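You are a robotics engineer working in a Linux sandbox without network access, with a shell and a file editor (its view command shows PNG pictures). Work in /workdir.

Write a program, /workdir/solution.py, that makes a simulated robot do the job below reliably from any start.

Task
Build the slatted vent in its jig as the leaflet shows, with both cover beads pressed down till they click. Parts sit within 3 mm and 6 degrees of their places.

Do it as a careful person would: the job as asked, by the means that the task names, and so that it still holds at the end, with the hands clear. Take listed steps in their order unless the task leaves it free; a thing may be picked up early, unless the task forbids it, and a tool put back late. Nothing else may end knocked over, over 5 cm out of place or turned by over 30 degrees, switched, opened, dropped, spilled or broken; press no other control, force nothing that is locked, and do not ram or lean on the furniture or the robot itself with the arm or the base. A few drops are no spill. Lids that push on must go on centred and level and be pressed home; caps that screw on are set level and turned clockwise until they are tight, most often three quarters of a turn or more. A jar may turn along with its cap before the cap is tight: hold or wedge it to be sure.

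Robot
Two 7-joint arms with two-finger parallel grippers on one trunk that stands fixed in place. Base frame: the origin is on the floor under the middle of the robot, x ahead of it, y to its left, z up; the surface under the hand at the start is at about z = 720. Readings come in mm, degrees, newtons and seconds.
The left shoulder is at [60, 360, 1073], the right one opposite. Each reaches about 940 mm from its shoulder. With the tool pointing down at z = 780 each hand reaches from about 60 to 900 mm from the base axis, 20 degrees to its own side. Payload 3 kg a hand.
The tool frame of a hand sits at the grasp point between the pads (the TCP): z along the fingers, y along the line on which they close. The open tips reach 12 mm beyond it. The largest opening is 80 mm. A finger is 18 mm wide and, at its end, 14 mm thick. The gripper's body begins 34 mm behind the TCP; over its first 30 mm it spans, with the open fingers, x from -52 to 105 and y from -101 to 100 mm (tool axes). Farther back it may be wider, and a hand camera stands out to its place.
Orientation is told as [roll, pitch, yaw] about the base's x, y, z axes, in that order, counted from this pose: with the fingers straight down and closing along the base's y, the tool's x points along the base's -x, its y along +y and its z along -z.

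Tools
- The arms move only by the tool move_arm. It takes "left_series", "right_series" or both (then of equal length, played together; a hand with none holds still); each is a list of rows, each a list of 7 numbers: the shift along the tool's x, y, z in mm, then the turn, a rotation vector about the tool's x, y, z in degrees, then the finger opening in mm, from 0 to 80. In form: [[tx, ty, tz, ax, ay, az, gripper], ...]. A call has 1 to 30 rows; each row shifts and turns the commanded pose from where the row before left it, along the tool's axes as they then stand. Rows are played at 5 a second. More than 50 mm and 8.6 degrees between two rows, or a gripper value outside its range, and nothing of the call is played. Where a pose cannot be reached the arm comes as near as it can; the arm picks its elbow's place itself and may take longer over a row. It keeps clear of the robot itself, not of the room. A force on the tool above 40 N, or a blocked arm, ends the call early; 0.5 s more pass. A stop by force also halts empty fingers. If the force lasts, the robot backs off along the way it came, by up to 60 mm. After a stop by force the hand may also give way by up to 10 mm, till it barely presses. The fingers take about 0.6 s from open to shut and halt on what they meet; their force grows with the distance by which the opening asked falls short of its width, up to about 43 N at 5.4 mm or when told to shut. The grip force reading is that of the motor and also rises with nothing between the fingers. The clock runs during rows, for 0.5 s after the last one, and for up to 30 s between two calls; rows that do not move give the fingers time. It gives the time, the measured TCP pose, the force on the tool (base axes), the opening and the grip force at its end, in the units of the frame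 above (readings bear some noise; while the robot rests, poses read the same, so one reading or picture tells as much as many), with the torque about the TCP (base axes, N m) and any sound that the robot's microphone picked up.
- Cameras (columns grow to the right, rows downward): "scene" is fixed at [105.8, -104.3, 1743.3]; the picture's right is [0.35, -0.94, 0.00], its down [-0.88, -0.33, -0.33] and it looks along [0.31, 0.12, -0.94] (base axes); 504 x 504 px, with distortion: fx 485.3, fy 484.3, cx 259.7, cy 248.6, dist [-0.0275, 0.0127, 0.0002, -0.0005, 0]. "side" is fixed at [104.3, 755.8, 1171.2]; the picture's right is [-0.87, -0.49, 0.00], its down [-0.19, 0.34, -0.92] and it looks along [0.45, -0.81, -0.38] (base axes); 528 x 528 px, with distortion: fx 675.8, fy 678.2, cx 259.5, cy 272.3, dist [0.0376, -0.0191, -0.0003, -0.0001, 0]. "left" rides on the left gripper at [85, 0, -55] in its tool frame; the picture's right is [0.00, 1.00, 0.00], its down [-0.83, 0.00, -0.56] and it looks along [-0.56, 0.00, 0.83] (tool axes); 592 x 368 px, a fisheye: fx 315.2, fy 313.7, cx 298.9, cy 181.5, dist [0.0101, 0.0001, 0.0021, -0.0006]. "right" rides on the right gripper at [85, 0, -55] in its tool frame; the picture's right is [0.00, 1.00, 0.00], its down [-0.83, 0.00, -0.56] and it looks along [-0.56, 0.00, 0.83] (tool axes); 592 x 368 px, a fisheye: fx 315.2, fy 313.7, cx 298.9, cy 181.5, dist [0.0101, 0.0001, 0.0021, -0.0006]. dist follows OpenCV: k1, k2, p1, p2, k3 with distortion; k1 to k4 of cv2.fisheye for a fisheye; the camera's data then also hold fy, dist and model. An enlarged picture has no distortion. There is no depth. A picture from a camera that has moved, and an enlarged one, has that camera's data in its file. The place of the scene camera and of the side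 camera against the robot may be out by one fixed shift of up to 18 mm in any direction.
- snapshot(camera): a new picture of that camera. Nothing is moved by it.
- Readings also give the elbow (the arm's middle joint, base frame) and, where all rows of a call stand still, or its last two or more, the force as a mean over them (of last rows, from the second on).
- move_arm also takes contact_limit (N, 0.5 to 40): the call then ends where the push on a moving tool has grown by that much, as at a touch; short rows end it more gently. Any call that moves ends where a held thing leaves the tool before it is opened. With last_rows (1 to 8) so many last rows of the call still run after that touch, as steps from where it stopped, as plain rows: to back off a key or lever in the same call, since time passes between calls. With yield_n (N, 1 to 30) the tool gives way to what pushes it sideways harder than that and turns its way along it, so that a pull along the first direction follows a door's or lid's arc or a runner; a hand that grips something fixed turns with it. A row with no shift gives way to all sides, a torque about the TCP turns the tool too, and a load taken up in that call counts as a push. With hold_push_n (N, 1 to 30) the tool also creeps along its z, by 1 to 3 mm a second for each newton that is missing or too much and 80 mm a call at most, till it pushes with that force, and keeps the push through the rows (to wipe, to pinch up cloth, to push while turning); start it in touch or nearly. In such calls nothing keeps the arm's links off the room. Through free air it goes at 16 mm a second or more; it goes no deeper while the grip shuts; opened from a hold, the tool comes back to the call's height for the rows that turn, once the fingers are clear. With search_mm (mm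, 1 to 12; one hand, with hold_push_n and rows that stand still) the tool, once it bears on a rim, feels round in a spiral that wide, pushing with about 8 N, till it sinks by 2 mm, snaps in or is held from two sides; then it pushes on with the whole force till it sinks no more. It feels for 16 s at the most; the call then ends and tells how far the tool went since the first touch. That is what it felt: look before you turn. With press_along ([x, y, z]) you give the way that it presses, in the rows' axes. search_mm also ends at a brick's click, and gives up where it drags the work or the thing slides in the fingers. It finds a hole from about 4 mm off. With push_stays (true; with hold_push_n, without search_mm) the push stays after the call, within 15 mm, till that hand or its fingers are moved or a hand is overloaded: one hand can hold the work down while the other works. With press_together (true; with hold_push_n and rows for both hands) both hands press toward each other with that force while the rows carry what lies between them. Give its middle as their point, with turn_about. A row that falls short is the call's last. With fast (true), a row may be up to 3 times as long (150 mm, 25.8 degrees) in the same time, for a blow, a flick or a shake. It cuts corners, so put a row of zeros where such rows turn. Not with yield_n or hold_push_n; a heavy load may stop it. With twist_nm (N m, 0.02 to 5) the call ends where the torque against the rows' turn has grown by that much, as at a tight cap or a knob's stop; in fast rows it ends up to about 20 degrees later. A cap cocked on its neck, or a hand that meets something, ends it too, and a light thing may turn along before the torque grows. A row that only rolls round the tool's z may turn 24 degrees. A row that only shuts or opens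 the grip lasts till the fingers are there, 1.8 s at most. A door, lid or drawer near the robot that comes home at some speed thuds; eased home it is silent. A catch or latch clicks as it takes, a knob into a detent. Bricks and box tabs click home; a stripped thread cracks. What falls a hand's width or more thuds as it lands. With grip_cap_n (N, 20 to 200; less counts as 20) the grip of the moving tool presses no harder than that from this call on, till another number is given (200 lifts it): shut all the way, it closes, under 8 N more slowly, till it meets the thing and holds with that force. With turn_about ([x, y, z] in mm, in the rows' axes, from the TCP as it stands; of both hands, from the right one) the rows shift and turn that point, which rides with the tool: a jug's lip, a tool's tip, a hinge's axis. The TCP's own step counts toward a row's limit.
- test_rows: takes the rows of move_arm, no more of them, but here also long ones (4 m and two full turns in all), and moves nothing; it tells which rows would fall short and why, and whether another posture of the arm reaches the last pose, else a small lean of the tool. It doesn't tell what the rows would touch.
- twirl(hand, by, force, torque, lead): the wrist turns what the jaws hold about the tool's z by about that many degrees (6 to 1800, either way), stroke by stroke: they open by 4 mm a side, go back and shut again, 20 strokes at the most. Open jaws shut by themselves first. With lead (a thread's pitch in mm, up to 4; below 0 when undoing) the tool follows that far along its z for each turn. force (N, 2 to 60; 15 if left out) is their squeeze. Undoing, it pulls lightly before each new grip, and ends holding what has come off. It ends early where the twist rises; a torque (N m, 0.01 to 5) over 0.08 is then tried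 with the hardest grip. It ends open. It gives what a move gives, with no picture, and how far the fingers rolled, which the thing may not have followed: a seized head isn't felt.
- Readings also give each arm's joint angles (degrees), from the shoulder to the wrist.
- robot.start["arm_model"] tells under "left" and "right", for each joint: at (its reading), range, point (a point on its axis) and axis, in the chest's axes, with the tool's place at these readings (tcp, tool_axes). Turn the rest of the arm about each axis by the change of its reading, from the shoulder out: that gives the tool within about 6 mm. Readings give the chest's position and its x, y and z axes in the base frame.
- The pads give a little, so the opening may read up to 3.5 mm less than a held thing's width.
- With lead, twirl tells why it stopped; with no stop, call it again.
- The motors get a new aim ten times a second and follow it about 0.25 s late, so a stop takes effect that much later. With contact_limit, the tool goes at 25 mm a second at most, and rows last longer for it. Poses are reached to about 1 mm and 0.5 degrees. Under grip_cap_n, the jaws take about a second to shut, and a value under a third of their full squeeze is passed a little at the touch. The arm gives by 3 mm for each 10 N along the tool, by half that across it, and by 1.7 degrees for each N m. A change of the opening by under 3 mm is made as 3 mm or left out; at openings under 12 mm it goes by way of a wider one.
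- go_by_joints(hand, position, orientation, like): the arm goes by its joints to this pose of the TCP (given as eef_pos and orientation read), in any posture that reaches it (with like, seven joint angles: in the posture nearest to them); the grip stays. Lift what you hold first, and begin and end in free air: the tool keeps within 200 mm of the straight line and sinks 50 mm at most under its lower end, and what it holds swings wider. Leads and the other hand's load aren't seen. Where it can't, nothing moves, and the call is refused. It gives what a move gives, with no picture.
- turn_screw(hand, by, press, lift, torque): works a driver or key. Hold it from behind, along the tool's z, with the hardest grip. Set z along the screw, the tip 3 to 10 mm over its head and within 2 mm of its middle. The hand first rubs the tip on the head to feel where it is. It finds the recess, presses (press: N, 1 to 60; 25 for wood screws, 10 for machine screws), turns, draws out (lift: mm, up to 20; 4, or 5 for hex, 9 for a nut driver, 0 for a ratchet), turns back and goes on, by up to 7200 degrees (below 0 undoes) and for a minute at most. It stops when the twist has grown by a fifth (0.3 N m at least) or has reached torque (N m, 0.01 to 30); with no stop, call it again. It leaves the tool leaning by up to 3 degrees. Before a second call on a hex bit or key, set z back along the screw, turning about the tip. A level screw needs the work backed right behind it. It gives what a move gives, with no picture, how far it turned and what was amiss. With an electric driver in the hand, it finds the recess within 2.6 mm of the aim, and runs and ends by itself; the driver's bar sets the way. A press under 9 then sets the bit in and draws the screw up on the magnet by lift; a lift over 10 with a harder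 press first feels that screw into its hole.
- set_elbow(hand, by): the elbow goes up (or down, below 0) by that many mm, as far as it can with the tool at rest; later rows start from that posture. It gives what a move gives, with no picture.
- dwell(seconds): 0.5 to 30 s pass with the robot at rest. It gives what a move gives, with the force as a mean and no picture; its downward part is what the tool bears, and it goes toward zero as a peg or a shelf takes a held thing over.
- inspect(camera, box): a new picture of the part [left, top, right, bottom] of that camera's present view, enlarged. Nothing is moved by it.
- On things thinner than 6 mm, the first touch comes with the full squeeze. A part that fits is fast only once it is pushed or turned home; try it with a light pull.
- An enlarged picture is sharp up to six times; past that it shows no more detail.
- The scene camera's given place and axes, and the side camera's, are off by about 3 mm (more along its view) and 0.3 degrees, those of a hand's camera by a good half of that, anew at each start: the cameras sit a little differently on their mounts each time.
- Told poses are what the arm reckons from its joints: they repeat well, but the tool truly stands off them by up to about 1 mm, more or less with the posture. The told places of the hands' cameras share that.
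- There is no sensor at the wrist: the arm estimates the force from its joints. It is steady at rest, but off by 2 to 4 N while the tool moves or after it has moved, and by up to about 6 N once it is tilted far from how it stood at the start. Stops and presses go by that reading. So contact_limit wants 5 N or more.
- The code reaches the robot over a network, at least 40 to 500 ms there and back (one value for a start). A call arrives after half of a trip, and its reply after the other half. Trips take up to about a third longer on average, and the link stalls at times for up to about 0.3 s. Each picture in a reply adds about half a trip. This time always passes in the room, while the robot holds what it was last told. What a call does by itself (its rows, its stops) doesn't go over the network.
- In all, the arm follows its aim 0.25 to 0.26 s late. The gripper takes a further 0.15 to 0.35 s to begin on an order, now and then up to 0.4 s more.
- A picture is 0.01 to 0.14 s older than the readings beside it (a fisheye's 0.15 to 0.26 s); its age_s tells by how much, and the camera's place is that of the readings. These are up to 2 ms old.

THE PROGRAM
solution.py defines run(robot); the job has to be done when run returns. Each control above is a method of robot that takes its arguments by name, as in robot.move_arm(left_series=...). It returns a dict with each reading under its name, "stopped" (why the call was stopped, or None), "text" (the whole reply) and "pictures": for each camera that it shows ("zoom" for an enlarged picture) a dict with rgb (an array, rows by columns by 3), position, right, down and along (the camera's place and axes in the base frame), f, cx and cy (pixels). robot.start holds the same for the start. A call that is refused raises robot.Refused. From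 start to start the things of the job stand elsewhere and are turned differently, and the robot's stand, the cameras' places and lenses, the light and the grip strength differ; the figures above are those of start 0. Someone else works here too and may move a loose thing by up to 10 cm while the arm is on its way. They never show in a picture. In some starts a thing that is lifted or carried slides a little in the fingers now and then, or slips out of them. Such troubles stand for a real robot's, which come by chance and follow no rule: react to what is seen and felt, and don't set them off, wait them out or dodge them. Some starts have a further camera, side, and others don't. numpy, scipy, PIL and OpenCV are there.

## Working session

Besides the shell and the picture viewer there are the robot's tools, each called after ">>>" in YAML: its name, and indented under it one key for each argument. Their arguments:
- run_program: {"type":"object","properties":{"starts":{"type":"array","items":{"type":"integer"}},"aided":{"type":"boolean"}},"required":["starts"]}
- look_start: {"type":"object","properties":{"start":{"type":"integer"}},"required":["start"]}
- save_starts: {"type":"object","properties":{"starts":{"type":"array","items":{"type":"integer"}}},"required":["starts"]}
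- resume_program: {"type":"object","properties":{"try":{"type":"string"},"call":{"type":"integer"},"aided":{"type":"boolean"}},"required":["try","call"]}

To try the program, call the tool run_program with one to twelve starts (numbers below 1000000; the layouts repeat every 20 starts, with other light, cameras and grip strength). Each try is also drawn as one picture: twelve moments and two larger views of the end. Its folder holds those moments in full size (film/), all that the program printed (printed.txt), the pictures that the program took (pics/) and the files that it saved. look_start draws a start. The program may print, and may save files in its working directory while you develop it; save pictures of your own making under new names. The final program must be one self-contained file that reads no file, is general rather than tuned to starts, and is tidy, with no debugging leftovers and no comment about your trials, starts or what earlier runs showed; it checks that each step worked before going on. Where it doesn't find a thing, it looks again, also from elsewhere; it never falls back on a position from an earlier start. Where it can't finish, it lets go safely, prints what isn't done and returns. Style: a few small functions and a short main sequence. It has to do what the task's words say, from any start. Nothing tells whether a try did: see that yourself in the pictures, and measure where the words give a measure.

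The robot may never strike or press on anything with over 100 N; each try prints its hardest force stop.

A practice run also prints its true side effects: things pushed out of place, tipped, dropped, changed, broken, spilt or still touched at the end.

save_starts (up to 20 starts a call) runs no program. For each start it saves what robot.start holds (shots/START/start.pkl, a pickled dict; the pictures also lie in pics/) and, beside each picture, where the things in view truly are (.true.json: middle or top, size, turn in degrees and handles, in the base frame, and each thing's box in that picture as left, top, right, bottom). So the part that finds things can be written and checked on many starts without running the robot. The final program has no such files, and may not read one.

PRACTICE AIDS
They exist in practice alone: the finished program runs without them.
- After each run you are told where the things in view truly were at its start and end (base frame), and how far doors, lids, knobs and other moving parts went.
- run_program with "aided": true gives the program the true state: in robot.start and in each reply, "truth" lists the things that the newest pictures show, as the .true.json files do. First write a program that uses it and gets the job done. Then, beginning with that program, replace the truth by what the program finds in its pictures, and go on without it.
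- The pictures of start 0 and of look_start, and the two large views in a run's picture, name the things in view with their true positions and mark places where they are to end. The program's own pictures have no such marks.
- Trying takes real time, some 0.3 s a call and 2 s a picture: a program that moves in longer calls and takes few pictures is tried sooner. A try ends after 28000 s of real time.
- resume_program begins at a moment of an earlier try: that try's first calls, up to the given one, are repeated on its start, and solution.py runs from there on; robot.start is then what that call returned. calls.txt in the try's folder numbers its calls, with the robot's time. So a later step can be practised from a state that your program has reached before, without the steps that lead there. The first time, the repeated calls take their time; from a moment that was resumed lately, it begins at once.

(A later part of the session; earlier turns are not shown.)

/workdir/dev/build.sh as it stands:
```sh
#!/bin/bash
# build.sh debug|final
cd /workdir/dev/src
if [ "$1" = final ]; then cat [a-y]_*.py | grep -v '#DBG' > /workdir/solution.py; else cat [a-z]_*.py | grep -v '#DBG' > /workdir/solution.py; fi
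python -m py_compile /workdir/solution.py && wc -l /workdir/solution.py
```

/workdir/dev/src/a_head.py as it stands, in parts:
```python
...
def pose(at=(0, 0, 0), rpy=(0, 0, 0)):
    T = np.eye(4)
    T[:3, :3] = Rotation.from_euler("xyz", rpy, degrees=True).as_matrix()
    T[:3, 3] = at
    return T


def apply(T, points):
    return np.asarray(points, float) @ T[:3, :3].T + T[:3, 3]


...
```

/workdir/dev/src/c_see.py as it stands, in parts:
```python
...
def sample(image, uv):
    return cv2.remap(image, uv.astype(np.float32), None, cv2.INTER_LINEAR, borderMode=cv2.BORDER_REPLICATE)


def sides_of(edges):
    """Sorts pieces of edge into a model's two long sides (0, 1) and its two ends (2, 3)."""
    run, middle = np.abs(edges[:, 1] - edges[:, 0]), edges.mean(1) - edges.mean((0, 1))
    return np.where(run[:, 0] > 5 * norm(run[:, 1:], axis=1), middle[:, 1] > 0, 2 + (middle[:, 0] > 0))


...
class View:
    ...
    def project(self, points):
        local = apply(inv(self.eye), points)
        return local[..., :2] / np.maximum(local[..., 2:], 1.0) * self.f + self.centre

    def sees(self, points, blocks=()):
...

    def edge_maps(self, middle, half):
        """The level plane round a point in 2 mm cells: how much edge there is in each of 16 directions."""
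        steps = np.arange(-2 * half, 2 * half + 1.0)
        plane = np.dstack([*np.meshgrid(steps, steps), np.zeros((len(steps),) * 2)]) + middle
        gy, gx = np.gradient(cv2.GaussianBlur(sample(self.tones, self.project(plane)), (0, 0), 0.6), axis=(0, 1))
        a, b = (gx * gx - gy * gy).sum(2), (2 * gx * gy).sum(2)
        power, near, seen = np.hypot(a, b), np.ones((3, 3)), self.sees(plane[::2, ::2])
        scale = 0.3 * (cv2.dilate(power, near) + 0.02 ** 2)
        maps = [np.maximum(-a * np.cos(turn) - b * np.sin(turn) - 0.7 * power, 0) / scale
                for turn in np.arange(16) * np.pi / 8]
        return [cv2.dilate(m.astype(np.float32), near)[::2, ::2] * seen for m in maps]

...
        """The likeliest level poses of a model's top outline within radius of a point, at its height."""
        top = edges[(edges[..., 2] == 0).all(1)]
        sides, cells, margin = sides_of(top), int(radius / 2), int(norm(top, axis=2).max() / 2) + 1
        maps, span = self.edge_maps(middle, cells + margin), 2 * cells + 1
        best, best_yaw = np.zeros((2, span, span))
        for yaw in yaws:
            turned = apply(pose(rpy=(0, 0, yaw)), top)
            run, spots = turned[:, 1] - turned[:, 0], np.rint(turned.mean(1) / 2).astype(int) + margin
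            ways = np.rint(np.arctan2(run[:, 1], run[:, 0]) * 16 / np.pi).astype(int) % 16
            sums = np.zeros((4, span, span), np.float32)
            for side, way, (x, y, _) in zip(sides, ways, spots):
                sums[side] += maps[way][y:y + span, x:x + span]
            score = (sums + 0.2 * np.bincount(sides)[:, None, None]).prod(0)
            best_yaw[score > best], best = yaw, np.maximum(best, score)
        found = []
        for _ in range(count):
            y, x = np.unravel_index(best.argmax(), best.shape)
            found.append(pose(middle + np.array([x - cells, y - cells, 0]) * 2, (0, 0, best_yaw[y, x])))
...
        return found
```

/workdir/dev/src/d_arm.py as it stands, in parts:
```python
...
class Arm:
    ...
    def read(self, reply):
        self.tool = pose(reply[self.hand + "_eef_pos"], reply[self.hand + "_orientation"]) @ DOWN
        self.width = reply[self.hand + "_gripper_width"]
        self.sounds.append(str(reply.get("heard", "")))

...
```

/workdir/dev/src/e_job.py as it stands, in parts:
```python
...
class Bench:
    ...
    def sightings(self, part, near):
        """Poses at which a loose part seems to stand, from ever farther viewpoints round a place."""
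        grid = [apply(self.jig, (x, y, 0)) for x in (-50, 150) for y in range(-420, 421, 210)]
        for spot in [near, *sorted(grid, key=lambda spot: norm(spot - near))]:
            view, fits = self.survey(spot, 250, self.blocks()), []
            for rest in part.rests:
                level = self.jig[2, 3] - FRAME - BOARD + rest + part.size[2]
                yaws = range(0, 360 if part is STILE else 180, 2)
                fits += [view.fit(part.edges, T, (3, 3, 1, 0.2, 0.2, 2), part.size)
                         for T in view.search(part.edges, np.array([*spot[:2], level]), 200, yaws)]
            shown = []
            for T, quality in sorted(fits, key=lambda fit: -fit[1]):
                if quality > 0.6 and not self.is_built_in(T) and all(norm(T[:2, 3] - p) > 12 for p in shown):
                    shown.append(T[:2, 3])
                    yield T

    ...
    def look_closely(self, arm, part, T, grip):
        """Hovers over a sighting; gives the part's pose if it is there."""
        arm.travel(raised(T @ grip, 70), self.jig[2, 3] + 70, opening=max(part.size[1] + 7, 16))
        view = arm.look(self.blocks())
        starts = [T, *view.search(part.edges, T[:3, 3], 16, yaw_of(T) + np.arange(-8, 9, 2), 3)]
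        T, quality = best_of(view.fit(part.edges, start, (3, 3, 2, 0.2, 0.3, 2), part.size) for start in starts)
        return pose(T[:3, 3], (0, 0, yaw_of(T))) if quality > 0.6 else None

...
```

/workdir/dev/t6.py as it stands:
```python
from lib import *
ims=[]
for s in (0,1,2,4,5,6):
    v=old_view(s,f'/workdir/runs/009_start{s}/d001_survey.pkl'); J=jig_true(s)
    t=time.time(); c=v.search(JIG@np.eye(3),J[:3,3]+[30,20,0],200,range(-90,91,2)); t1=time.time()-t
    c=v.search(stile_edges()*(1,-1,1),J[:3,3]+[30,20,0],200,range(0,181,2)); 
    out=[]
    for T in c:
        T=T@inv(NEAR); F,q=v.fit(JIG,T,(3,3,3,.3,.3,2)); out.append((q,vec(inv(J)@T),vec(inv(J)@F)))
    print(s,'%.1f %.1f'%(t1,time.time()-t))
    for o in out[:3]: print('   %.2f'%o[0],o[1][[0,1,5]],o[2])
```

```bash
cd /workdir/dev/src && python - <<'E'
s=open('c_see.py').read()
a=s.index("    def edge_maps"); 
s=s[:a]+'''    def edge_maps(self, middle, half):
        """The level plane round a point in 1 mm cells: how much edge there is in each of 16 directions."""
        steps = np.arange(-half, half + 1.0)
        plane = np.dstack([*np.meshgrid(steps, steps), np.zeros((len(steps),) * 2)]) + middle
        gy, gx = np.gradient(cv2.GaussianBlur(sample(self.tones, self.project(plane)), (0, 0), 0.6), axis=(0, 1))
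        a, b = (gx * gx - gy * gy).sum(2), (2 * gx * gy).sum(2)
        power, near = np.hypot(a, b), np.ones((3, 3))
        seen = cv2.resize(self.sees(plane[::4, ::4]).astype(np.float32), power.shape)
        scale = seen / (0.3 * (cv2.dilate(power, near) + 0.02 ** 2))
        return [cv2.dilate((np.maximum(-a * np.cos(turn) - b * np.sin(turn) - 0.7 * power, 0) * scale).astype(np.float32), near)
                for turn in np.arange(16) * np.pi / 8]

    def search(self, edges, middle, radius, yaws, count=8):
        """The likeliest level poses of a model's top outline within radius of a point, at its height."""
        top = edges[(edges[..., 2] == 0).all(1)]
        sides, margin, span = sides_of(top), int(norm(top, axis=2).max()) + 1, 2 * radius + 1
        maps = self.edge_maps(middle, radius + margin)
        best, best_yaw = np.zeros((2, radius + 1, radius + 1))
        for yaw in yaws:
            turned = apply(pose(rpy=(0, 0, yaw)), top)
            run, spots = turned[:, 1] - turned[:, 0], np.rint(turned.mean(1)).astype(int) + margin
            ways = np.rint(np.arctan2(run[:, 1], run[:, 0]) * 16 / np.pi).astype(int) % 16
            sums = np.zeros((4, *best.shape), np.float32)
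            for side, way, (x, y, _) in zip(sides, ways, spots):
                sums[side] += maps[way][y:y + span:2, x:x + span:2]
            score = (sums / np.bincount(sides)[:, None, None] + [[[0]], [[0]], [[0.4]], [[0.4]]]).prod(0)
            best_yaw[score > best], best = yaw, np.maximum(best, score)
        found = []
        for _ in range(count):
            y, x = np.unravel_index(best.argmax(), best.shape)
            found.append(pose(middle + (2 * x - radius, 2 * y - radius, 0), (0, 0, best_yaw[y, x])))
            cv2.circle(best, (int(x), int(y)), 3, 0, -1)
        return found


'''
open('c_see.py','w').write(s)
E
cd ..; sed -i 's/for f in fs\[::3\] if kind==.slat. else fs:/for f in fs:/' t7.py; python t7.py slat hover | cut -c1-80 | awk '{printf "%s  ", $0; if (NR%2==0) print ""}'; python t6.py | head -8
```

```text
0 l [ 0.75 -0.23  0.63  0.59 -0.18  0.19] 0.88   0 l [ 0.16 -0.15 -0.09  0.02 -0.39  0.16] 0.88   
0 l [ 0.65  0.2   0.13  0.29 -0.16  0.22] 0.88   0 l [ 1.22 -2.18  0.4  -0.13 -0.21  0.28] 0.81   
0 l [ 0.41  1.13  1.33  0.36  0.19 -0.2 ] 0.89   0 l [ 0.84  1.61 -0.43 -0.04  0.1  -0.18] 0.90   
1 l [ 1.45 -0.13  0.82 -0.08  0.11 -0.14] 0.85   1 l [ 1.29 -1.26  1.2  -0.08 -0.51  0.15] 0.82   
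1 l [-0.01 -1.39  0.   -0.11  0.13  0.37] 0.87   1 l [ 0.78 -0.14  0.18 -0.62  0.17 -0.17] 0.86   
1 l [ 2.51  0.61 -0.49 -0.13 -0.26 -0.23] 0.88   1 l [-0.58 -0.37 -0.43 -0.42 -0.22  0.2 ] 0.77   
2 l [ 4.17 -1.79  3.33  0.07  0.03  0.21] 0.74   2 l [-0.51  1.48 -0.46  0.12 -0.06 -0.06] 0.83   
2 l [ 0.79 -0.63  0.5   0.13 -0.17  0.32] 0.83   2 l [ 0.36 -0.35  0.25  0.15  0.    0.15] 0.84   
2 l [ 1.17  0.37  0.42 -0.27  0.21 -0.31] 0.82   2 l [ 0.83 -0.8   1.92  0.03  0.23 -0.2 ] 0.86   
4 l [ 0.29 -0.82 -0.87 -0.26 -0.04 -0.03] 0.90   4 l [ 1.16  0.94  0.1  -0.15 -0.55 -0.12] 0.84   
4 l [ 1.71 -0.09 -0.3  -0.2  -0.11 -0.27] 0.91   4 l [ 0.92 -1.21 -0.5  -0.19 -0.08 -0.21] 0.92   
4 l [ 1.51  0.69 -1.05  0.03 -0.28 -0.1 ] 0.90   4 l [ 1.92 -0.09 -1.85 -0.38 -0.07 -0.51] 0.90   
5 l [ 1.7  -1.13  0.88  0.17 -0.5  -0.1 ] 0.90   5 l [ 1.21 -0.33 -0.87  0.2  -0.04 -0.13] 0.90   
5 l [ 1.76 -0.14 -1.12 -0.06 -0.11 -0.21] 0.90   5 l [ 2.33  0.31 -0.83  0.09 -0.25 -0.27] 0.91   
5 l [ 1.54 -1.46 -1.29 -0.05 -0.21  0.31] 0.89   5 l [ 1.54 -0.62 -1.38  0.09  0.19  0.15] 0.90   
6 l [ 1.01  0.66  0.01  0.09 -0.22 -0.32] 0.89   6 l [ 1.34  0.58  0.5  -0.07 -0.17 -0.41] 0.91   
6 l [ 1.98  1.08  0.46  0.03 -0.19 -0.34] 0.92   6 l [ 1.46  0.8  -0.52  0.19 -0.33 -0.28] 0.91   
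6 l [ 1.69  0.65  0.26  0.26 -0.27 -0.36] 0.92   6 l [ 1.54  1.1   1.31 -0.04 -0.14 -0.33] 0.91   
0 0.8 1.9
   0.85 [1. 0. 0.] [ 0.18  0.17  0.53  0.05 -0.06  0.17]
   0.36 [ -1. -30.   0.] [  0.25 -29.84   0.41  -0.04  -0.1    0.16]
   0.36 [-1. 30.  0.] [ 0.06 30.2   0.83  0.5   0.01  0.21]
1 0.8 2.0
   0.87 [-1.  0.  0.] [-1.32  0.09  0.04 -0.    0.35  0.05]
   0.36 [ -1. -30.   0.] [ -1.27 -29.99  -0.55  -0.26   0.1    0.05]
   0.37 [-1. 30.  0.] [-1.39 30.09  0.35  0.82  0.38  0.1 ]
```

```bash
cd /workdir/dev/src && sed -i 's/view.fit(part.edges, T, (3, 3, 1, 0.2, 0.2, 2), part.size)/view.fit(part.edges, T, (3, 3, 0.2, 0.1, 0.1, 2), part.size)/; s/view.fit(part.edges, start, (3, 3, 2, 0.2, 0.3, 2), part.size)/view.fit(part.edges, start, (3, 3, 0.1, 0.05, 0.05, 2), part.size)/' e_job.py && ../build.sh debug
```

```text
646 /workdir/solution.py
```

>>> run_program:
  starts: [0,3,19]
  aided: true

```text
start 0: the program ran to its end; ended at 426 s after 280 calls; force stops 0; side effects: none; picture: runs/010_start0/film.png
truly, at the start (base frame, mm): far vent stile middle [622.0, 176.0, 759.0], turned -86.0 degrees; dovetailed rail middle [411.0, -359.0, 738.0], turned -58.0 degrees; dovetailed rail middle [367.0, -167.0, 755.0], turned 82.0 degrees; vent slat middle [345.0, 275.0, 754.0], turned 0.0 degrees; vent slat middle [387.0, 275.0, 754.0], turned 0.0 degrees; vent slat middle [429.0, 275.0, 754.0], turned 0.0 degrees; vent slat middle [471.0, 275.0, 754.0], turned 0.0 degrees; vent slat middle [513.0, 275.0, 754.0], turned 0.0 degrees; vent slat middle [555.0, 275.0, 754.0], turned 0.0 degrees; walnut cover bead middle [440.0, -218.0, 753.0], turned 0.0 degrees; walnut cover bead middle [440.0, -265.0, 753.0], turned 0.0 degrees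; vent leaflet middle [788.0, 43.0, 853.0], turned -93.0 degrees; folded orange t-shirt middle [470.0, 611.0, 749.0], turned -89.0 degrees; folded orange t-shirt middle [476.0, 603.0, 729.0], turned -91.0 degrees; vent kit board middle [460.0, 40.0, 734.0], turned -90.0 degrees; near vent stile middle [325.0, 40.0, 759.0], turned -90.0 degrees
truly, at the end (base frame, mm): far vent stile middle [475.0, 40.0, 759.0], turned -90.0 degrees; dovetailed rail middle [399.0, 148.0, 755.0], turned -90.0 degrees; dovetailed rail middle [399.0, -68.0, 755.0], turned 90.0 degrees; vent slat middle [344.0, 275.0, 754.0], turned 0.0 degrees; vent slat middle [386.0, 275.0, 754.0], turned 0.0 degrees; vent slat middle [428.0, 275.0, 754.0], turned 0.0 degrees; vent slat middle [399.0, -5.0, 756.0], turned 90.0 degrees; vent slat middle [400.0, -35.0, 756.0], turned 90.0 degrees; vent slat middle [400.0, 25.0, 756.0], turned 90.0 degrees; walnut cover bead middle [440.0, -218.0, 753.0], turned 0.0 degrees; walnut cover bead middle [440.0, -265.0, 753.0], turned 0.0 degrees; folded orange t-shirt middle [470.0, 611.0, 749.0], turned -89.0 degrees; folded orange t-shirt middle [476.0, 603.0, 729.0], turned -91.0 degrees
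the slat does not sit in its place
the slat does not go in
left arm falls 62 mm short
left arm falls 61 mm short
Not done: a slat could not be fitted
calls 280 pics 58 sim 426 real 438

start 3: the program ran to its end; ended at 376 s after 134 calls; force stops 0; side effects: none; picture: runs/010_start3/film.png
truly, at the start (base frame, mm): far vent stile middle [710.0, -10.0, 759.0], turned -90.0 degrees; dovetailed rail middle [527.0, -200.0, 755.0], turned -90.0 degrees; dovetailed rail middle [693.0, -200.0, 755.0], turned -90.0 degrees; vent slat middle [495.0, 225.0, 754.0], turned 0.0 degrees; vent slat middle [537.0, 225.0, 754.0], turned 0.0 degrees; vent slat middle [579.0, 225.0, 754.0], turned 0.0 degrees; vent slat middle [621.0, 225.0, 754.0], turned 0.0 degrees; vent slat middle [663.0, 225.0, 754.0], turned 0.0 degrees; vent slat middle [705.0, 225.0, 754.0], turned 0.0 degrees; walnut cover bead middle [590.0, -268.0, 753.0], turned 0.0 degrees; walnut cover bead middle [590.0, -315.0, 753.0], turned 0.0 degrees; folded orange t-shirt middle [620.0, 561.0, 749.0], turned -89.0 degrees; vent kit board middle [610.0, -10.0, 734.0], turned -90.0 degrees; near vent stile middle [475.0, -10.0, 759.0], turned -90.0 degrees; folded orange t-shirt middle [626.0, 553.0, 729.0], turned -91.0 degrees; vent leaflet middle [911.0, -22.0, 853.0], turned -95.0 degrees
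truly, at the end (base frame, mm): far vent stile middle [613.0, -11.0, 766.0], turned -97.0 degrees; dovetailed rail middle [527.0, -200.0, 755.0], turned -90.0 degrees; dovetailed rail middle [693.0, -200.0, 755.0], turned -90.0 degrees; vent slat middle [495.0, 225.0, 754.0], turned 0.0 degrees; vent slat middle [537.0, 225.0, 754.0], turned 0.0 degrees; vent slat middle [579.0, 225.0, 754.0], turned 0.0 degrees; vent slat middle [621.0, 225.0, 754.0], turned 0.0 degrees; vent slat middle [663.0, 225.0, 754.0], turned 0.0 degrees; vent slat middle [705.0, 225.0, 754.0], turned 0.0 degrees; walnut cover bead middle [590.0, -268.0, 753.0], turned 0.0 degrees; walnut cover bead middle [590.0, -315.0, 753.0], turned 0.0 degrees; folded orange t-shirt middle [620.0, 561.0, 749.0], turned -89.0 degrees; folded orange t-shirt middle [626.0, 553.0, 729.0], turned -91.0 degrees
right arm stopped: stopped in row 8 (right hand): the held thing left the tool; the commanded pose is now the measured one
no far stile is to be seen
no far stile is to be seen
no far stile is to be seen
Not done: a far stile could not be fitted
calls 134 pics 50 sim 376 real 364

start 19: the program ran to its end; ended at 392 s after 231 calls; force stops 1, the hardest at 40 N; side effects: none; picture: runs/010_start19/film.png
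truly, at the start (base frame, mm): far vent stile middle [710.0, 140.0, 759.0], turned -90.0 degrees; dovetailed rail middle [518.0, -55.0, 755.0], turned -108.0 degrees; dovetailed rail middle [693.0, -50.0, 755.0], turned -90.0 degrees; vent slat middle [495.0, 375.0, 754.0], turned 0.0 degrees; vent slat middle [537.0, 375.0, 754.0], turned 0.0 degrees; vent slat middle [579.0, 375.0, 754.0], turned 0.0 degrees; vent slat middle [621.0, 375.0, 754.0], turned 0.0 degrees; vent slat middle [663.0, 375.0, 754.0], turned 0.0 degrees; vent slat middle [705.0, 375.0, 754.0], turned 0.0 degrees; walnut cover bead middle [590.0, -118.0, 753.0], turned 0.0 degrees; walnut cover bead middle [590.0, -165.0, 753.0], turned 0.0 degrees; folded orange t-shirt middle [620.0, 711.0, 749.0], turned -89.0 degrees; folded orange t-shirt middle [626.0, 703.0, 729.0], turned -91.0 degrees; near vent stile middle [475.0, 140.0, 759.0], turned -90.0 degrees; vent kit board middle [610.0, 140.0, 734.0], turned -90.0 degrees
truly, at the end (base frame, mm): far vent stile middle [625.0, 140.0, 759.0], turned -90.0 degrees; dovetailed rail middle [550.0, 31.0, 755.0], turned -90.0 degrees; dovetailed rail middle [550.0, 248.0, 755.0], turned -90.0 degrees; vent slat middle [548.0, 166.0, 780.0], turned 92.0 degrees; vent slat middle [550.0, 160.0, 768.0], turned 102.0 degrees; vent slat middle [549.0, 214.0, 756.0], turned 90.0 degrees; vent slat middle [549.0, 64.0, 756.0], turned 90.0 degrees; vent slat middle [549.0, 124.0, 756.0], turned 90.0 degrees; vent slat middle [550.0, 94.0, 756.0], turned 90.0 degrees; walnut cover bead middle [590.0, -118.0, 753.0], turned 0.0 degrees; walnut cover bead middle [590.0, -165.0, 753.0], turned 0.0 degrees; folded orange t-shirt middle [620.0, 711.0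, 749.0], turned -89.0 degrees; folded orange t-shirt middle [626.0, 703.0, 729.0], turned -91.0 degrees; near vent stile middle [474.0, 140.0, 759.0], turned -90.0 degrees
truly, parts that move: first castor wheel turns from 0 (shut) to 360 (open) degrees: 0 at the start, 0 to 0 on the way, 0 at the end
the fingers do not get down beside the rail
the slat does not sit in its place
the slat does not sit in its place
the slat is not in the fingers
left arm stopped: stopped in row 15 (left hand): the force on the tool passed its limit at 40 N (the readings are from after the stop); the commanded pose is now the measured one
Not done: a slat could not be fitted
calls 231 pics 57 sim 392 real 385
```

```bash
cd /workdir/runs; cut -c1-200 010_start0/log.txt | head -150
```

```text
  7.0 LOOK v001 call 3 calibrate l w 80.1 creep 0.4 [ 390.4    50.2  1072.51    0.     -0.     -0.  ]
  7.0    fit calibrate 0.90 shift [ 1.57 -1.24  2.99 -0.01  0.   -0.05] 
  7.0    fit calibrate 0.90 shift [ 1.57 -1.24  0.49 -0.01  0.   -0.05] 
  7.0    fit calibrate 0.90 shift [ 1.57 -1.24 -2.01 -0.01  0.   -0.05] 
  7.0    fit calibrate 0.90 shift [-0.93 -1.24  2.99 -0.01  0.   -0.05] 
  7.0    fit calibrate 0.90 shift [-0.93 -1.24  0.49 -0.01  0.   -0.05] 
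  7.0    fit calibrate 0.90 shift [-0.93 -1.24 -2.01 -0.01  0.   -0.05] 
  7.0    fit calibrate 0.90 shift [-3.43 -1.24  2.99 -0.01  0.   -0.05] 
  7.0    fit calibrate 0.90 shift [-3.43 -1.24  0.49 -0.01  0.   -0.05] 
  7.0    fit calibrate 0.55 shift [ 3.51 -1.11 -1.93  0.26 -0.02 -0.19] 
  7.0    best calibrate 0.90 [ 391.32   48.96 1072.02  179.99   -0.   -179.95] 
  7.0 LOOK v002 call 4 survey l w 80.1 creep 0.1 [ 390.41   50.2  1072.61    0.     -0.01   -0.01]
  7.0    best find_jig 0.88 [400.32  40.32 773.15   0.02  -0.17   0.17] 
 12.5 LOOK v003 call 6 survey l w 80.1 creep 0.4 [358.21  40.11 912.72   0.    -0.01   0.01]
 12.5    fit find_jig 0.82 shift [ 0.   -0.14  0.31 -0.01  0.16  0.01] 
 15.6 LOOK v004 call 8 survey l w 80.1 creep 0.3 [ 504.91   81.21 1023.13    0.02   -0.02   -0.  ]
 15.6    fit sightings 0.79 shift [-0.34  0.53  0.08 -0.01 -0.02 -0.14] | stile est-true [-0.3  0.4  0.5] tilt 0
 15.6    fit sightings 0.48 shift [-0.67  0.5   0.07 -0.01  0.04 -0.16] | stile est-true [  1.7 -30.    0.5] tilt 0
 15.6    fit sightings 0.41 shift [-0.65  0.47 -0.1  -0.01  0.07 -0.19] | stile est-true [-2.2 30.   0.4] tilt 0
 15.6    fit sightings 0.41 shift [-0.07  0.47  0.14 -0.01 -0.06 -0.05] | stile est-true [  3.7 -59.3   0.6] tilt 0
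 15.6    fit sightings 0.51 shift [-3.39 -0.77  0.02  0.01 -0.03 -0.15] | stile est-true [-20.8   2.1   0.5] tilt 0
 15.6    fit sightings 0.40 shift [ 0.14  0.57 -0.03 -0.01 -0.02 -0.09] | stile est-true [-4.4 60.8  0.4] tilt 0
 15.6    fit sightings 0.42 shift [-0.95 -0.8   0.12  0.01  0.07  0.04] | stile est-true [-18.7 -30.3   0.6] tilt 0
 15.6    fit sightings 0.34 shift [ 2.56 -1.    0.07 -0.02 -0.07 -0.07] | stile est-true [-1.   9.4  0.5] tilt 0
 15.6    fit sightings 0.44 shift [ 1.72 -0.51  0.01 -0.06  0.01 -0.08] | stile est-true [ 10.6  12.5 -16.5] tilt 0
 15.6    fit sightings 0.44 shift [-1.65 -1.19  0.12 -0.05 -0.01 -0.23] | stile est-true [ 11.5  -0.8 -16.4] tilt 0
 15.6    fit sightings 0.34 shift [ 0.48 -0.46  0.02 -0.06  0.02 -0.14] | stile est-true [  8.6  39.3 -16.5] tilt 0
 15.6    fit sightings 0.31 shift [ 0.75 -0.75  0.08 -0.06 -0.   -0.3 ] | stile est-true [ 12.9 -24.4 -16.5] tilt 0
 15.6    fit sightings 0.38 shift [ 1.54 -0.39  0.09 -0.05  0.   -0.08] | stile est-true [  6.5  70.3 -16.5] tilt 0
 15.6    fit sightings 0.33 shift [-1.59 -1.16  0.04 -0.05  0.    0.  ] | stile est-true [ 15.5 -58.8 -16.5] tilt 0
 15.6    fit sightings 0.29 shift [-1.56  0.69 -0.06  0.02 -0.02  0.29] | board est-true [27.5 55.2  8.4] tilt 0
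 15.6    fit sightings 0.36 shift [-0.22  0.75  0.01  0.    0.06 -0.61] | stile est-true [  3.4  12.5 -16.5] tilt 0
 15.6    SIGHT far stile [221.8  135.49   0.08  -0.01  -0.02  93.68] q [] [] | stile est-true [-0.3  0.4  0.5] tilt 0
 23.5 LOOK v005 call 10 look_closely l w 26.8 creep 0.8 [621.49 176.68 835.36  -0.05   0.16 -86.19]
 23.5    best look_closely 0.86 [0.1  0.55 0.08 0.01 0.08 0.07] | stile est-true [-0.9  0.4  0.6] tilt 0
 27.7    guarded pick left [ 0.55  0.32  0.11 -0.3   0.4   0.03] False
 29.2 LOOK v006 call 15 pick l w 20.0 creep 1.0 [621.04 177.79 765.27   0.21   0.35 -86.11]
 29.2    fit pick 0.78 shift [0.03 0.12 0.06 0.   0.01 0.18] | stile est-true [-1.   0.4  0.7] tilt 0
 33.8 LOOK v007 call 18 insert l w 20.0 creep 0.7 [475.22  41.54 783.78   0.01   0.15 -89.99]
 33.8    fit sight_grip 0.75 shift [ 0.02 -0.02  0.    0.    0.01 -0.04] | stile est-true [-0.9  0.2  0.2] tilt 0
 33.8    best sight_grip 0.77 [-0.09 -0.02 -0.07 -0.    0.21 -0.03] | stile est-true [-0.9  0.   0.1] tilt 0
 33.8    fit sight_jig 0.79 shift [-0.91  0.47 -0.1   0.   -0.02 -0.16] 
 41.2    call 24 stop: stopped in row 6 (left hand): the force on the tool changed by as much heard: None [475.0, 41.2, 771.4] [0.6, -1.0, 2.0]
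 41.2    guarded insert left [-0.73  0.51 -7.42 -0.26  0.43 -0.15] True
 42.6 LOOK v008 call 26 insert l w 20.0 creep 1.4 [473.58  43.82 780.46  -0.02  -0.18 -90.07]
 42.6    fit sight_grip 0.44 shift [-0.52  0.05  0.   -0.   -0.01  0.07] | stile est-true [-1.6 -0.1  0.9] tilt 2
 42.6    best sight_grip 0.79 [-0.21  0.    0.06 -0.   -2.15  0.01] | stile est-true [-1.6  0.8  1. ] tilt 2
 50.0    call 32 stop: stopped in row 6 (left hand): the force on the tool changed by as much heard: None [473.4, 41.6, 772.3] [0.2, -0.2, 0.7]
 50.0    guarded insert left [-0.53 -0.39 -8.42  0.04  0.38 -0.17] True
 51.4 LOOK v009 call 34 insert l w 20.0 creep 0.9 [473.25  43.06 780.25   0.45  -2.17 -90.38]
 51.4    fit sight_grip 0.37 shift [-0.25 -0.02  0.    0.   -0.01  0.22] | stile est-true [-0.8 -0.4  0.8] tilt 2
 51.4    best sight_grip 0.73 [-0.41 -0.04 -0.03  0.   -1.82  0.04] | stile est-true [-0.8 -0.1  0.8] tilt 2
 58.9    call 40 stop: stopped in row 6 (left hand): the force on the tool changed by as much heard: None [475.1, 41.4, 771.2] [0.6, -0.7, 0.4]
 58.9    guarded insert left [-1.06 -0.05 -7.3  -0.17  0.51 -0.31] True
 60.2 LOOK v010 call 42 insert l w 20.0 creep 1.1 [473.98  43.57 781.06   0.18  -4.2  -90.39]
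 60.2    fit sight_grip 0.35 shift [-0.23  0.05  0.01 -0.   -0.01 -0.23] | stile est-true [-1.2 -0.1  0.6] tilt 2
 60.2    best sight_grip 0.75 [-0.25  0.02 -0.   -0.   -1.97  0.  ] | stile est-true [-1.1  0.4  0.6] tilt 2
 67.8    call 48 stop: stopped in row 7 (left hand): the force on the tool changed by as much heard: None [474.8, 42.2, 771.1] [0.6, -1.1, 1.2]
 67.8    guarded insert left [-1.26  0.33 -7.2  -0.04  0.58  0.09] True
 69.1 LOOK v011 call 50 insert l w 20.0 creep 0.9 [473.5   44.09 780.15   0.07  -6.23 -90.3 ]
 69.1    fit sight_grip 0.35 shift [-0.39 -0.01  0.01  0.   -0.   -0.38] | stile est-true [-0.6 -0.7  0.8] tilt 2
 69.1    best sight_grip 0.71 [-0.16 -0.    0.09 -0.   -1.99  0.02] | stile est-true [-0.6  0.1  0.8] tilt 2
 76.7    guarded insert left [-0.17  0.7  -1.21 -0.03 -0.13  0.06] False
 81.9 LOOK v012 call 60 is_seated l w 60.1 creep 1.1 [474.66  41.57 828.3   -0.43   0.07 -89.94]
 81.9    fit sight_jig 0.76 shift [-1.09  0.65  0.03 -0.01 -0.04 -0.1 ] 
 81.9    fit is_seated 0.82 shift [ 0.19 -0.14 -0.17 -0.    0.25  0.17] | stile est-true [-0.6  1.1  0.4] tilt 0
 89.8 LOOK v013 call 63 calibrate r w 80.1 creep 0.2 [ 366.52 -219.66 1022.53    0.03   -0.02    0.01]
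 89.8    fit calibrate 0.87 shift [ 1.85  1.07  1.84 -0.02  0.03  0.  ] 
 89.8    fit calibrate 0.87 shift [ 1.85  1.07 -0.66 -0.02  0.03  0.  ] 
 89.8    fit calibrate 0.87 shift [ 1.85  1.07 -3.16 -0.02  0.03  0.  ] 
 89.8    fit calibrate 0.87 shift [-0.64  1.07  1.84 -0.02  0.03  0.  ] 
 89.8    fit calibrate 0.87 shift [-0.65  1.07 -0.66 -0.02  0.03  0.  ] 
 89.8    fit calibrate 0.34 shift [-0.7   1.13 -1.91 -0.11 -0.02  0.05] 
 89.8    fit calibrate 0.87 shift [-3.14  1.07  1.84 -0.02  0.03  0.  ] 
 89.8    fit calibrate 0.87 shift [-3.14  1.07 -0.66 -0.02  0.03  0.  ] 
 89.8    fit calibrate 0.49 shift [ 3.92  0.96 -3.15 -0.05  0.01  0.05] 
 89.8    best calibrate 0.87 [ 367.16 -218.59 1023.2   179.95   -0.01 -179.99] 
 89.8 LOOK v014 call 64 survey r w 80.1 creep 0.0 [ 366.52 -219.67 1022.53    0.03   -0.02    0.01]
 89.8    fit sightings 0.87 shift [ 0.17 -0.69  0.16 -0.01  0.04  0.34] | rail est-true [0.1 0.  0.4] tilt 0
 89.8    fit sightings 0.46 shift [-0.8   0.63  0.05 -0.   -0.01  0.22] | bead est-true [ 2.4 21.9  2.3] tilt 0
 89.8    fit sightings 0.44 shift [ 0.75  0.64  0.07 -0.   -0.02  0.24] | bead est-true [-8.1 21.9  2.3] tilt 0
 89.8    fit sightings 0.42 shift [ 0.4  -0.56 -0.03  0.   -0.02  2.21] | bead est-true [-25.2  21.9   2.2] tilt 0
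 89.8    fit sightings 0.53 shift [-0.04 -0.3  -0.03  0.03 -0.01  0.57] | rail est-true [-3.7  9.  17.2] tilt 0
 89.8    fit sightings 0.38 shift [ 1.62  0.53  0.03 -0.   -0.01  0.28] | bead est-true [-35.2  21.8   2.2] tilt 0
 89.8    fit sightings 0.52 shift [ 0.46 -0.2  -0.07  0.03  0.    0.53] | rail est-true [-9.4  5.4 17.1] tilt 0
 89.8    fit sightings 0.32 shift [ 1.63 -0.49 -0.03 -0.    0.02 -0.01] | bead est-true [-25.2 -20.2   2.2] tilt 0
 89.8    fit sightings 0.83 shift [ 0.27  0.48  0.07 -0.01 -0.01  0.51] | rail est-true [ 0.1 -0.1  0.3] tilt 0
 89.8    fit sightings 0.38 shift [ 1.31 -0.06  0.11 -0.03 -0.    0.35] | rail est-true [  0.9   3.6 -16.7] tilt 0
 89.8    fit sightings 0.35 shift [ 1.22  0.53 -0.05  0.    0.02 -0.08] | bead est-true [-21.6  19.8 -14.8] tilt 0
 89.8    fit sightings 0.39 shift [ 0.07  0.29 -0.02  0.   -0.   -0.32] | bead est-true [ 15.2  19.6 -14.8] tilt 0
 89.8    fit sightings 0.45 shift [ 1.01  0.95  0.15 -0.03  0.02  0.25] | rail est-true [  9.    2.5 -16.6] tilt 0
 89.8    fit sightings 0.36 shift [-0.46 -0.12 -0.06  0.01  0.01 -0.76] | bead est-true [  4.7  19.2 -14.9] tilt 0
 89.8    fit sightings 0.38 shift [ 1.26 -0.26 -0.08  0.    0.01  0.54] | bead est-true [-21.6 -20.  -14.9] tilt 0
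 89.8    fit sightings 0.34 shift [ 0.64  0.58 -0.01  0.    0.    0.1 ] | bead est-true [-32.2  19.9 -14.8] tilt 0
 89.8    SIGHT rail [ -33.9  -207.06   -0.34   -0.01    0.04  172.16] q [] [] | rail est-true [0.1 0.  0.4] tilt 0
 94.9 LOOK v015 call 66 look_closely r w 24.9 creep 0.4 [ 367.19 -167.41  843.74   -0.06    0.11   -7.78]
 94.9    best look_closely 0.84 [ 0.37 -0.58  0.18 -0.   -0.06  0.02] | rail est-true [ 0.4 -0.6  0.6] tilt 0
 99.6    guarded pick left [ 0.03 -0.29  0.5  -0.1  -0.2  -0.14] False
101.4 LOOK v016 call 72 pick r w 17.2 creep 0.4 [ 366.97 -168.13  773.1     0.09   -0.2    -7.45]
101.4    fit pick 0.69 shift [-0.04 -0.69  0.28 -0.   -0.02  0.03] | rail est-true [ 0.2 -0.3  0.8] tilt 1
105.6 LOOK v017 call 75 insert r w 17.2 creep 0.4 [400.08 -67.67 815.97   0.27   0.02   0.45]
105.6    fit sight_grip 0.70 shift [ 0.01  0.05  0.01  0.   -0.02  0.06] | rail est-true [ 0.3 -0.7  0.7] tilt 1
105.6    best sight_grip 0.81 [ 0.09  0.04 -0.14 -0.   -0.36  0.04] | rail est-true [ 0.5 -0.7  0.6] tilt 1
105.6    fit sight_jig 0.70 shift [ 0.   -0.46  0.93  0.02 -0.05 -0.23] 
113.0    guarded insert left [-0.05  0.21 -0.69 -0.29 -0.23 -0.04] False
117.9 LOOK v018 call 83 is_seated r w 60.3 creep 0.2 [400.94 -67.72 828.26   0.33  -0.04   0.04]
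117.9    fit sight_jig 0.60 shift [-0.28  0.43  0.73  0.01 -0.04 -0.17] 
117.9    fit is_seated 0.90 shift [-0.16 -0.14  0.84 -0.   -0.55 -0.04] | rail est-true [ 0.1 -0.5  1.7] tilt 0
121.4 LOOK v019 call 85 survey r w 80.1 creep 0.3 [ 366.06 -218.49 1023.74   -0.11    0.04    0.15]
121.4    fit sightings 0.72 shift [0.95 0.76 0.   0.02 0.02 0.15] | rail est-true [0.1 0.1 0.2] tilt 0
121.4    fit sightings 0.59 shift [ 1.09  0.13  0.03 -0.   -0.01 -0.06] | rail est-true [ -9.8 -18.6   0.2] tilt 0
121.4    fit sightings 0.44 shift [ 0.24 -0.42 -0.    0.   -0.01  2.03] | bead est-true [-25.1  21.7   2.2] tilt 0
121.4    fit sightings 0.49 shift [-0.6   0.43  0.01 -0.    0.    0.08] | bead est-true [ 2.5 21.7  2.2] tilt 0
121.4    fit sightings 0.43 shift [ 1.1   0.31 -0.05  0.    0.02  0.16] | bead est-true [-35.8  21.6   2.2] tilt 0
121.4    fit sightings 0.47 shift [ 1.28 -0.08  0.   -0.    0.    2.13] | rail est-true [-24.1 -18.6   0.2] tilt 0
121.4    fit sightings 0.51 shift [ 0.48  0.16  0.04 -0.   -0.02 -0.11] | rail est-true [ -0.4 -18.5   0.2] tilt 0
121.4    fit sightings 0.47 shift [ 0.94  0.44  0.06 -0.   -0.03  0.31] | bead est-true [-7.9 21.7  2.3] tilt 0
121.4    fit sightings 0.83 shift [ 0.15  0.36  0.07 -0.   -0.01  0.51] | rail est-true [ 0.1 -0.3  0.3] tilt 0
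121.4    fit sightings 0.45 shift [ 1.29  0.56 -0.   -0.    0.01 -0.02] | bead est-true [-21.6  19.9 -14.8] tilt 0
121.4    fit sightings 0.42 shift [-0.41  0.39  0.01 -0.02 -0.02 -0.5 ] | rail est-true [-17.3 -24.3 -16.8] tilt 0
121.4    fit sightings 0.45 shift [ 0.1   0.33  0.    0.   -0.01 -0.51] | bead est-true [ 15.3  19.6 -14.8] tilt 0
121.4    fit sightings 0.44 shift [ 0.74  0.54 -0.   -0.    0.    0.24] | bead est-true [-32.1  19.8 -14.8] tilt 0
121.4    fit sightings 0.42 shift [ 1.75  0.   -0.01  0.   -0.   -1.13] | bead est-true [  4.9  19.3 -14.8] tilt 0
121.4    fit sightings 0.41 shift [ 1.37 -0.47 -0.03  0.01 -0.03 -0.42] | bead est-true [-21.5 -20.2 -14.8] tilt 0
121.4    fit sightings 0.40 shift [-0.09 -0.36 -0.06  0.01  0.    0.45] | bead est-true [  5.1 -20.1 -14.9] tilt 0
121.4    SIGHT rail [   9.49 -399.52  -17.43   -0.     -0.01   32.32] q [] [] | rail est-true [ 0.1 -0.3  0.3] tilt 0
126.3 LOOK v020 call 87 look_closely r w 24.9 creep 0.4 [ 411.37 -359.67  826.94   -0.34    0.17   32.57]
126.3    best look_closely 0.72 [ 0.17 -0.12  0.07 -0.   -0.03 -0.02] | rail est-true [ 0.3 -0.3  0.3] tilt 0
134.1    guarded pick left [-0.04  0.24  0.1   0.4  -0.   -0.22] False
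135.6 LOOK v021 call 96 pick r w 17.2 creep 0.2 [ 411.31 -359.13  756.2    -0.45    0.01   32.76]
135.6    fit pick 0.60 shift [ 0.21  0.19  0.07 -0.   -0.    0.1 ] | rail est-true [ 0.4 -0.   0.4] tilt 1
141.8 LOOK v022 call 99 insert r w 17.2 creep 0.3 [400.81 148.43 817.27  -0.27   0.29   0.53]
141.8    fit sight_grip 0.60 shift [-0.03 -0.05 -0.    0.    0.   -0.03] | rail est-true [ 0.8 -0.5  0.5] tilt 1
141.8    best sight_grip 0.81 [ 0.04 -0.05  0.37 -0.   -0.43 -0.01] | rail est-true [ 1.  -0.5  0.9] tilt 1
141.8    fit sight_jig 0.70 shift [ 0.15 -0.08  0.78 -0.01 -0.07 -0.15] 
148.3    guarded insert left [-0.11 -0.1  -1.14 -0.36 -0.27  0.21] False
153.9 LOOK v023 call 106 is_seated r w 60.3 creep 0.4 [400.14 148.4  827.51  -0.09   0.06   0.54]
153.9    fit sight_jig 0.79 shift [-0.49 -0.69  1.06 -0.04 -0.07 -0.25] 
153.9    fit is_seated 0.82 shift [-0.07  0.27  0.8  -0.    0.   -0.02] | rail est-true [-0.1 -0.3  2. ] tilt 0
162.1 LOOK v024 call 109 survey l w 80.1 creep 0.4 [ 375.55  275.17 1023.38   -0.18    0.15    0.1 ]
162.1    fit sightings 0.73 shift [-0.24  0.59 -0.06 -0.02 -0.    0.16] | slat est-true [-0.   0.1  0.9] tilt 0
162.1    fit sightings 0.78 shift [-0.23  0.76 -0.06 -0.02 -0.    0.12] | slat est-true [-0.2  0.1  0.9] tilt 0
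162.1    fit sightings 0.73 shift [-0.32  0.63 -0.09 -0.02  0.    0.18] | slat est-true [-0.1  0.   0.9] tilt 0
162.1    fit sightings 0.85 shift [-0.09  0.67 -0.05 -0.01  0.01  0.11] | slat est-true [-0.1  0.2  0.9] tilt 0
162.1    fit sightings 0.85 shift [ 0.33  0.8  -0.04 -0.01  0.    0.09] | slat est-true [-0.2  0.7  0.9] tilt 0
162.1    fit sightings 0.77 shift [ 0.1   0.75 -0.05 -0.01  0.    0.12] | slat est-true [-0.2  0.4  0.9] tilt 0
162.1    fit sightings 0.48 shift [ 0.88 -1.29 -0.    0.   -0.    0.43] | slat est-true [-6.1  9.2  1. ] tilt 0
162.1    fit sightings 0.58 shift [ 0.13 -0.69  0.04 -0.01  0.    0.23] | rail est-true [13.7 12.6 -0. ] tilt 0
162.1    fit sightings 0.42 shift [-0.68 -0.64 -0.03  0.   -0.   -0.01] | slat est-true [ -0.7  -4.3 -16.1] tilt 0
162.1    fit sightings 0.42 shift [ 1.57 -1.24 -0.02  0.   -0.   -1.59] | slat est-true [ -4.3 -20.  -16.1] tilt 0
```

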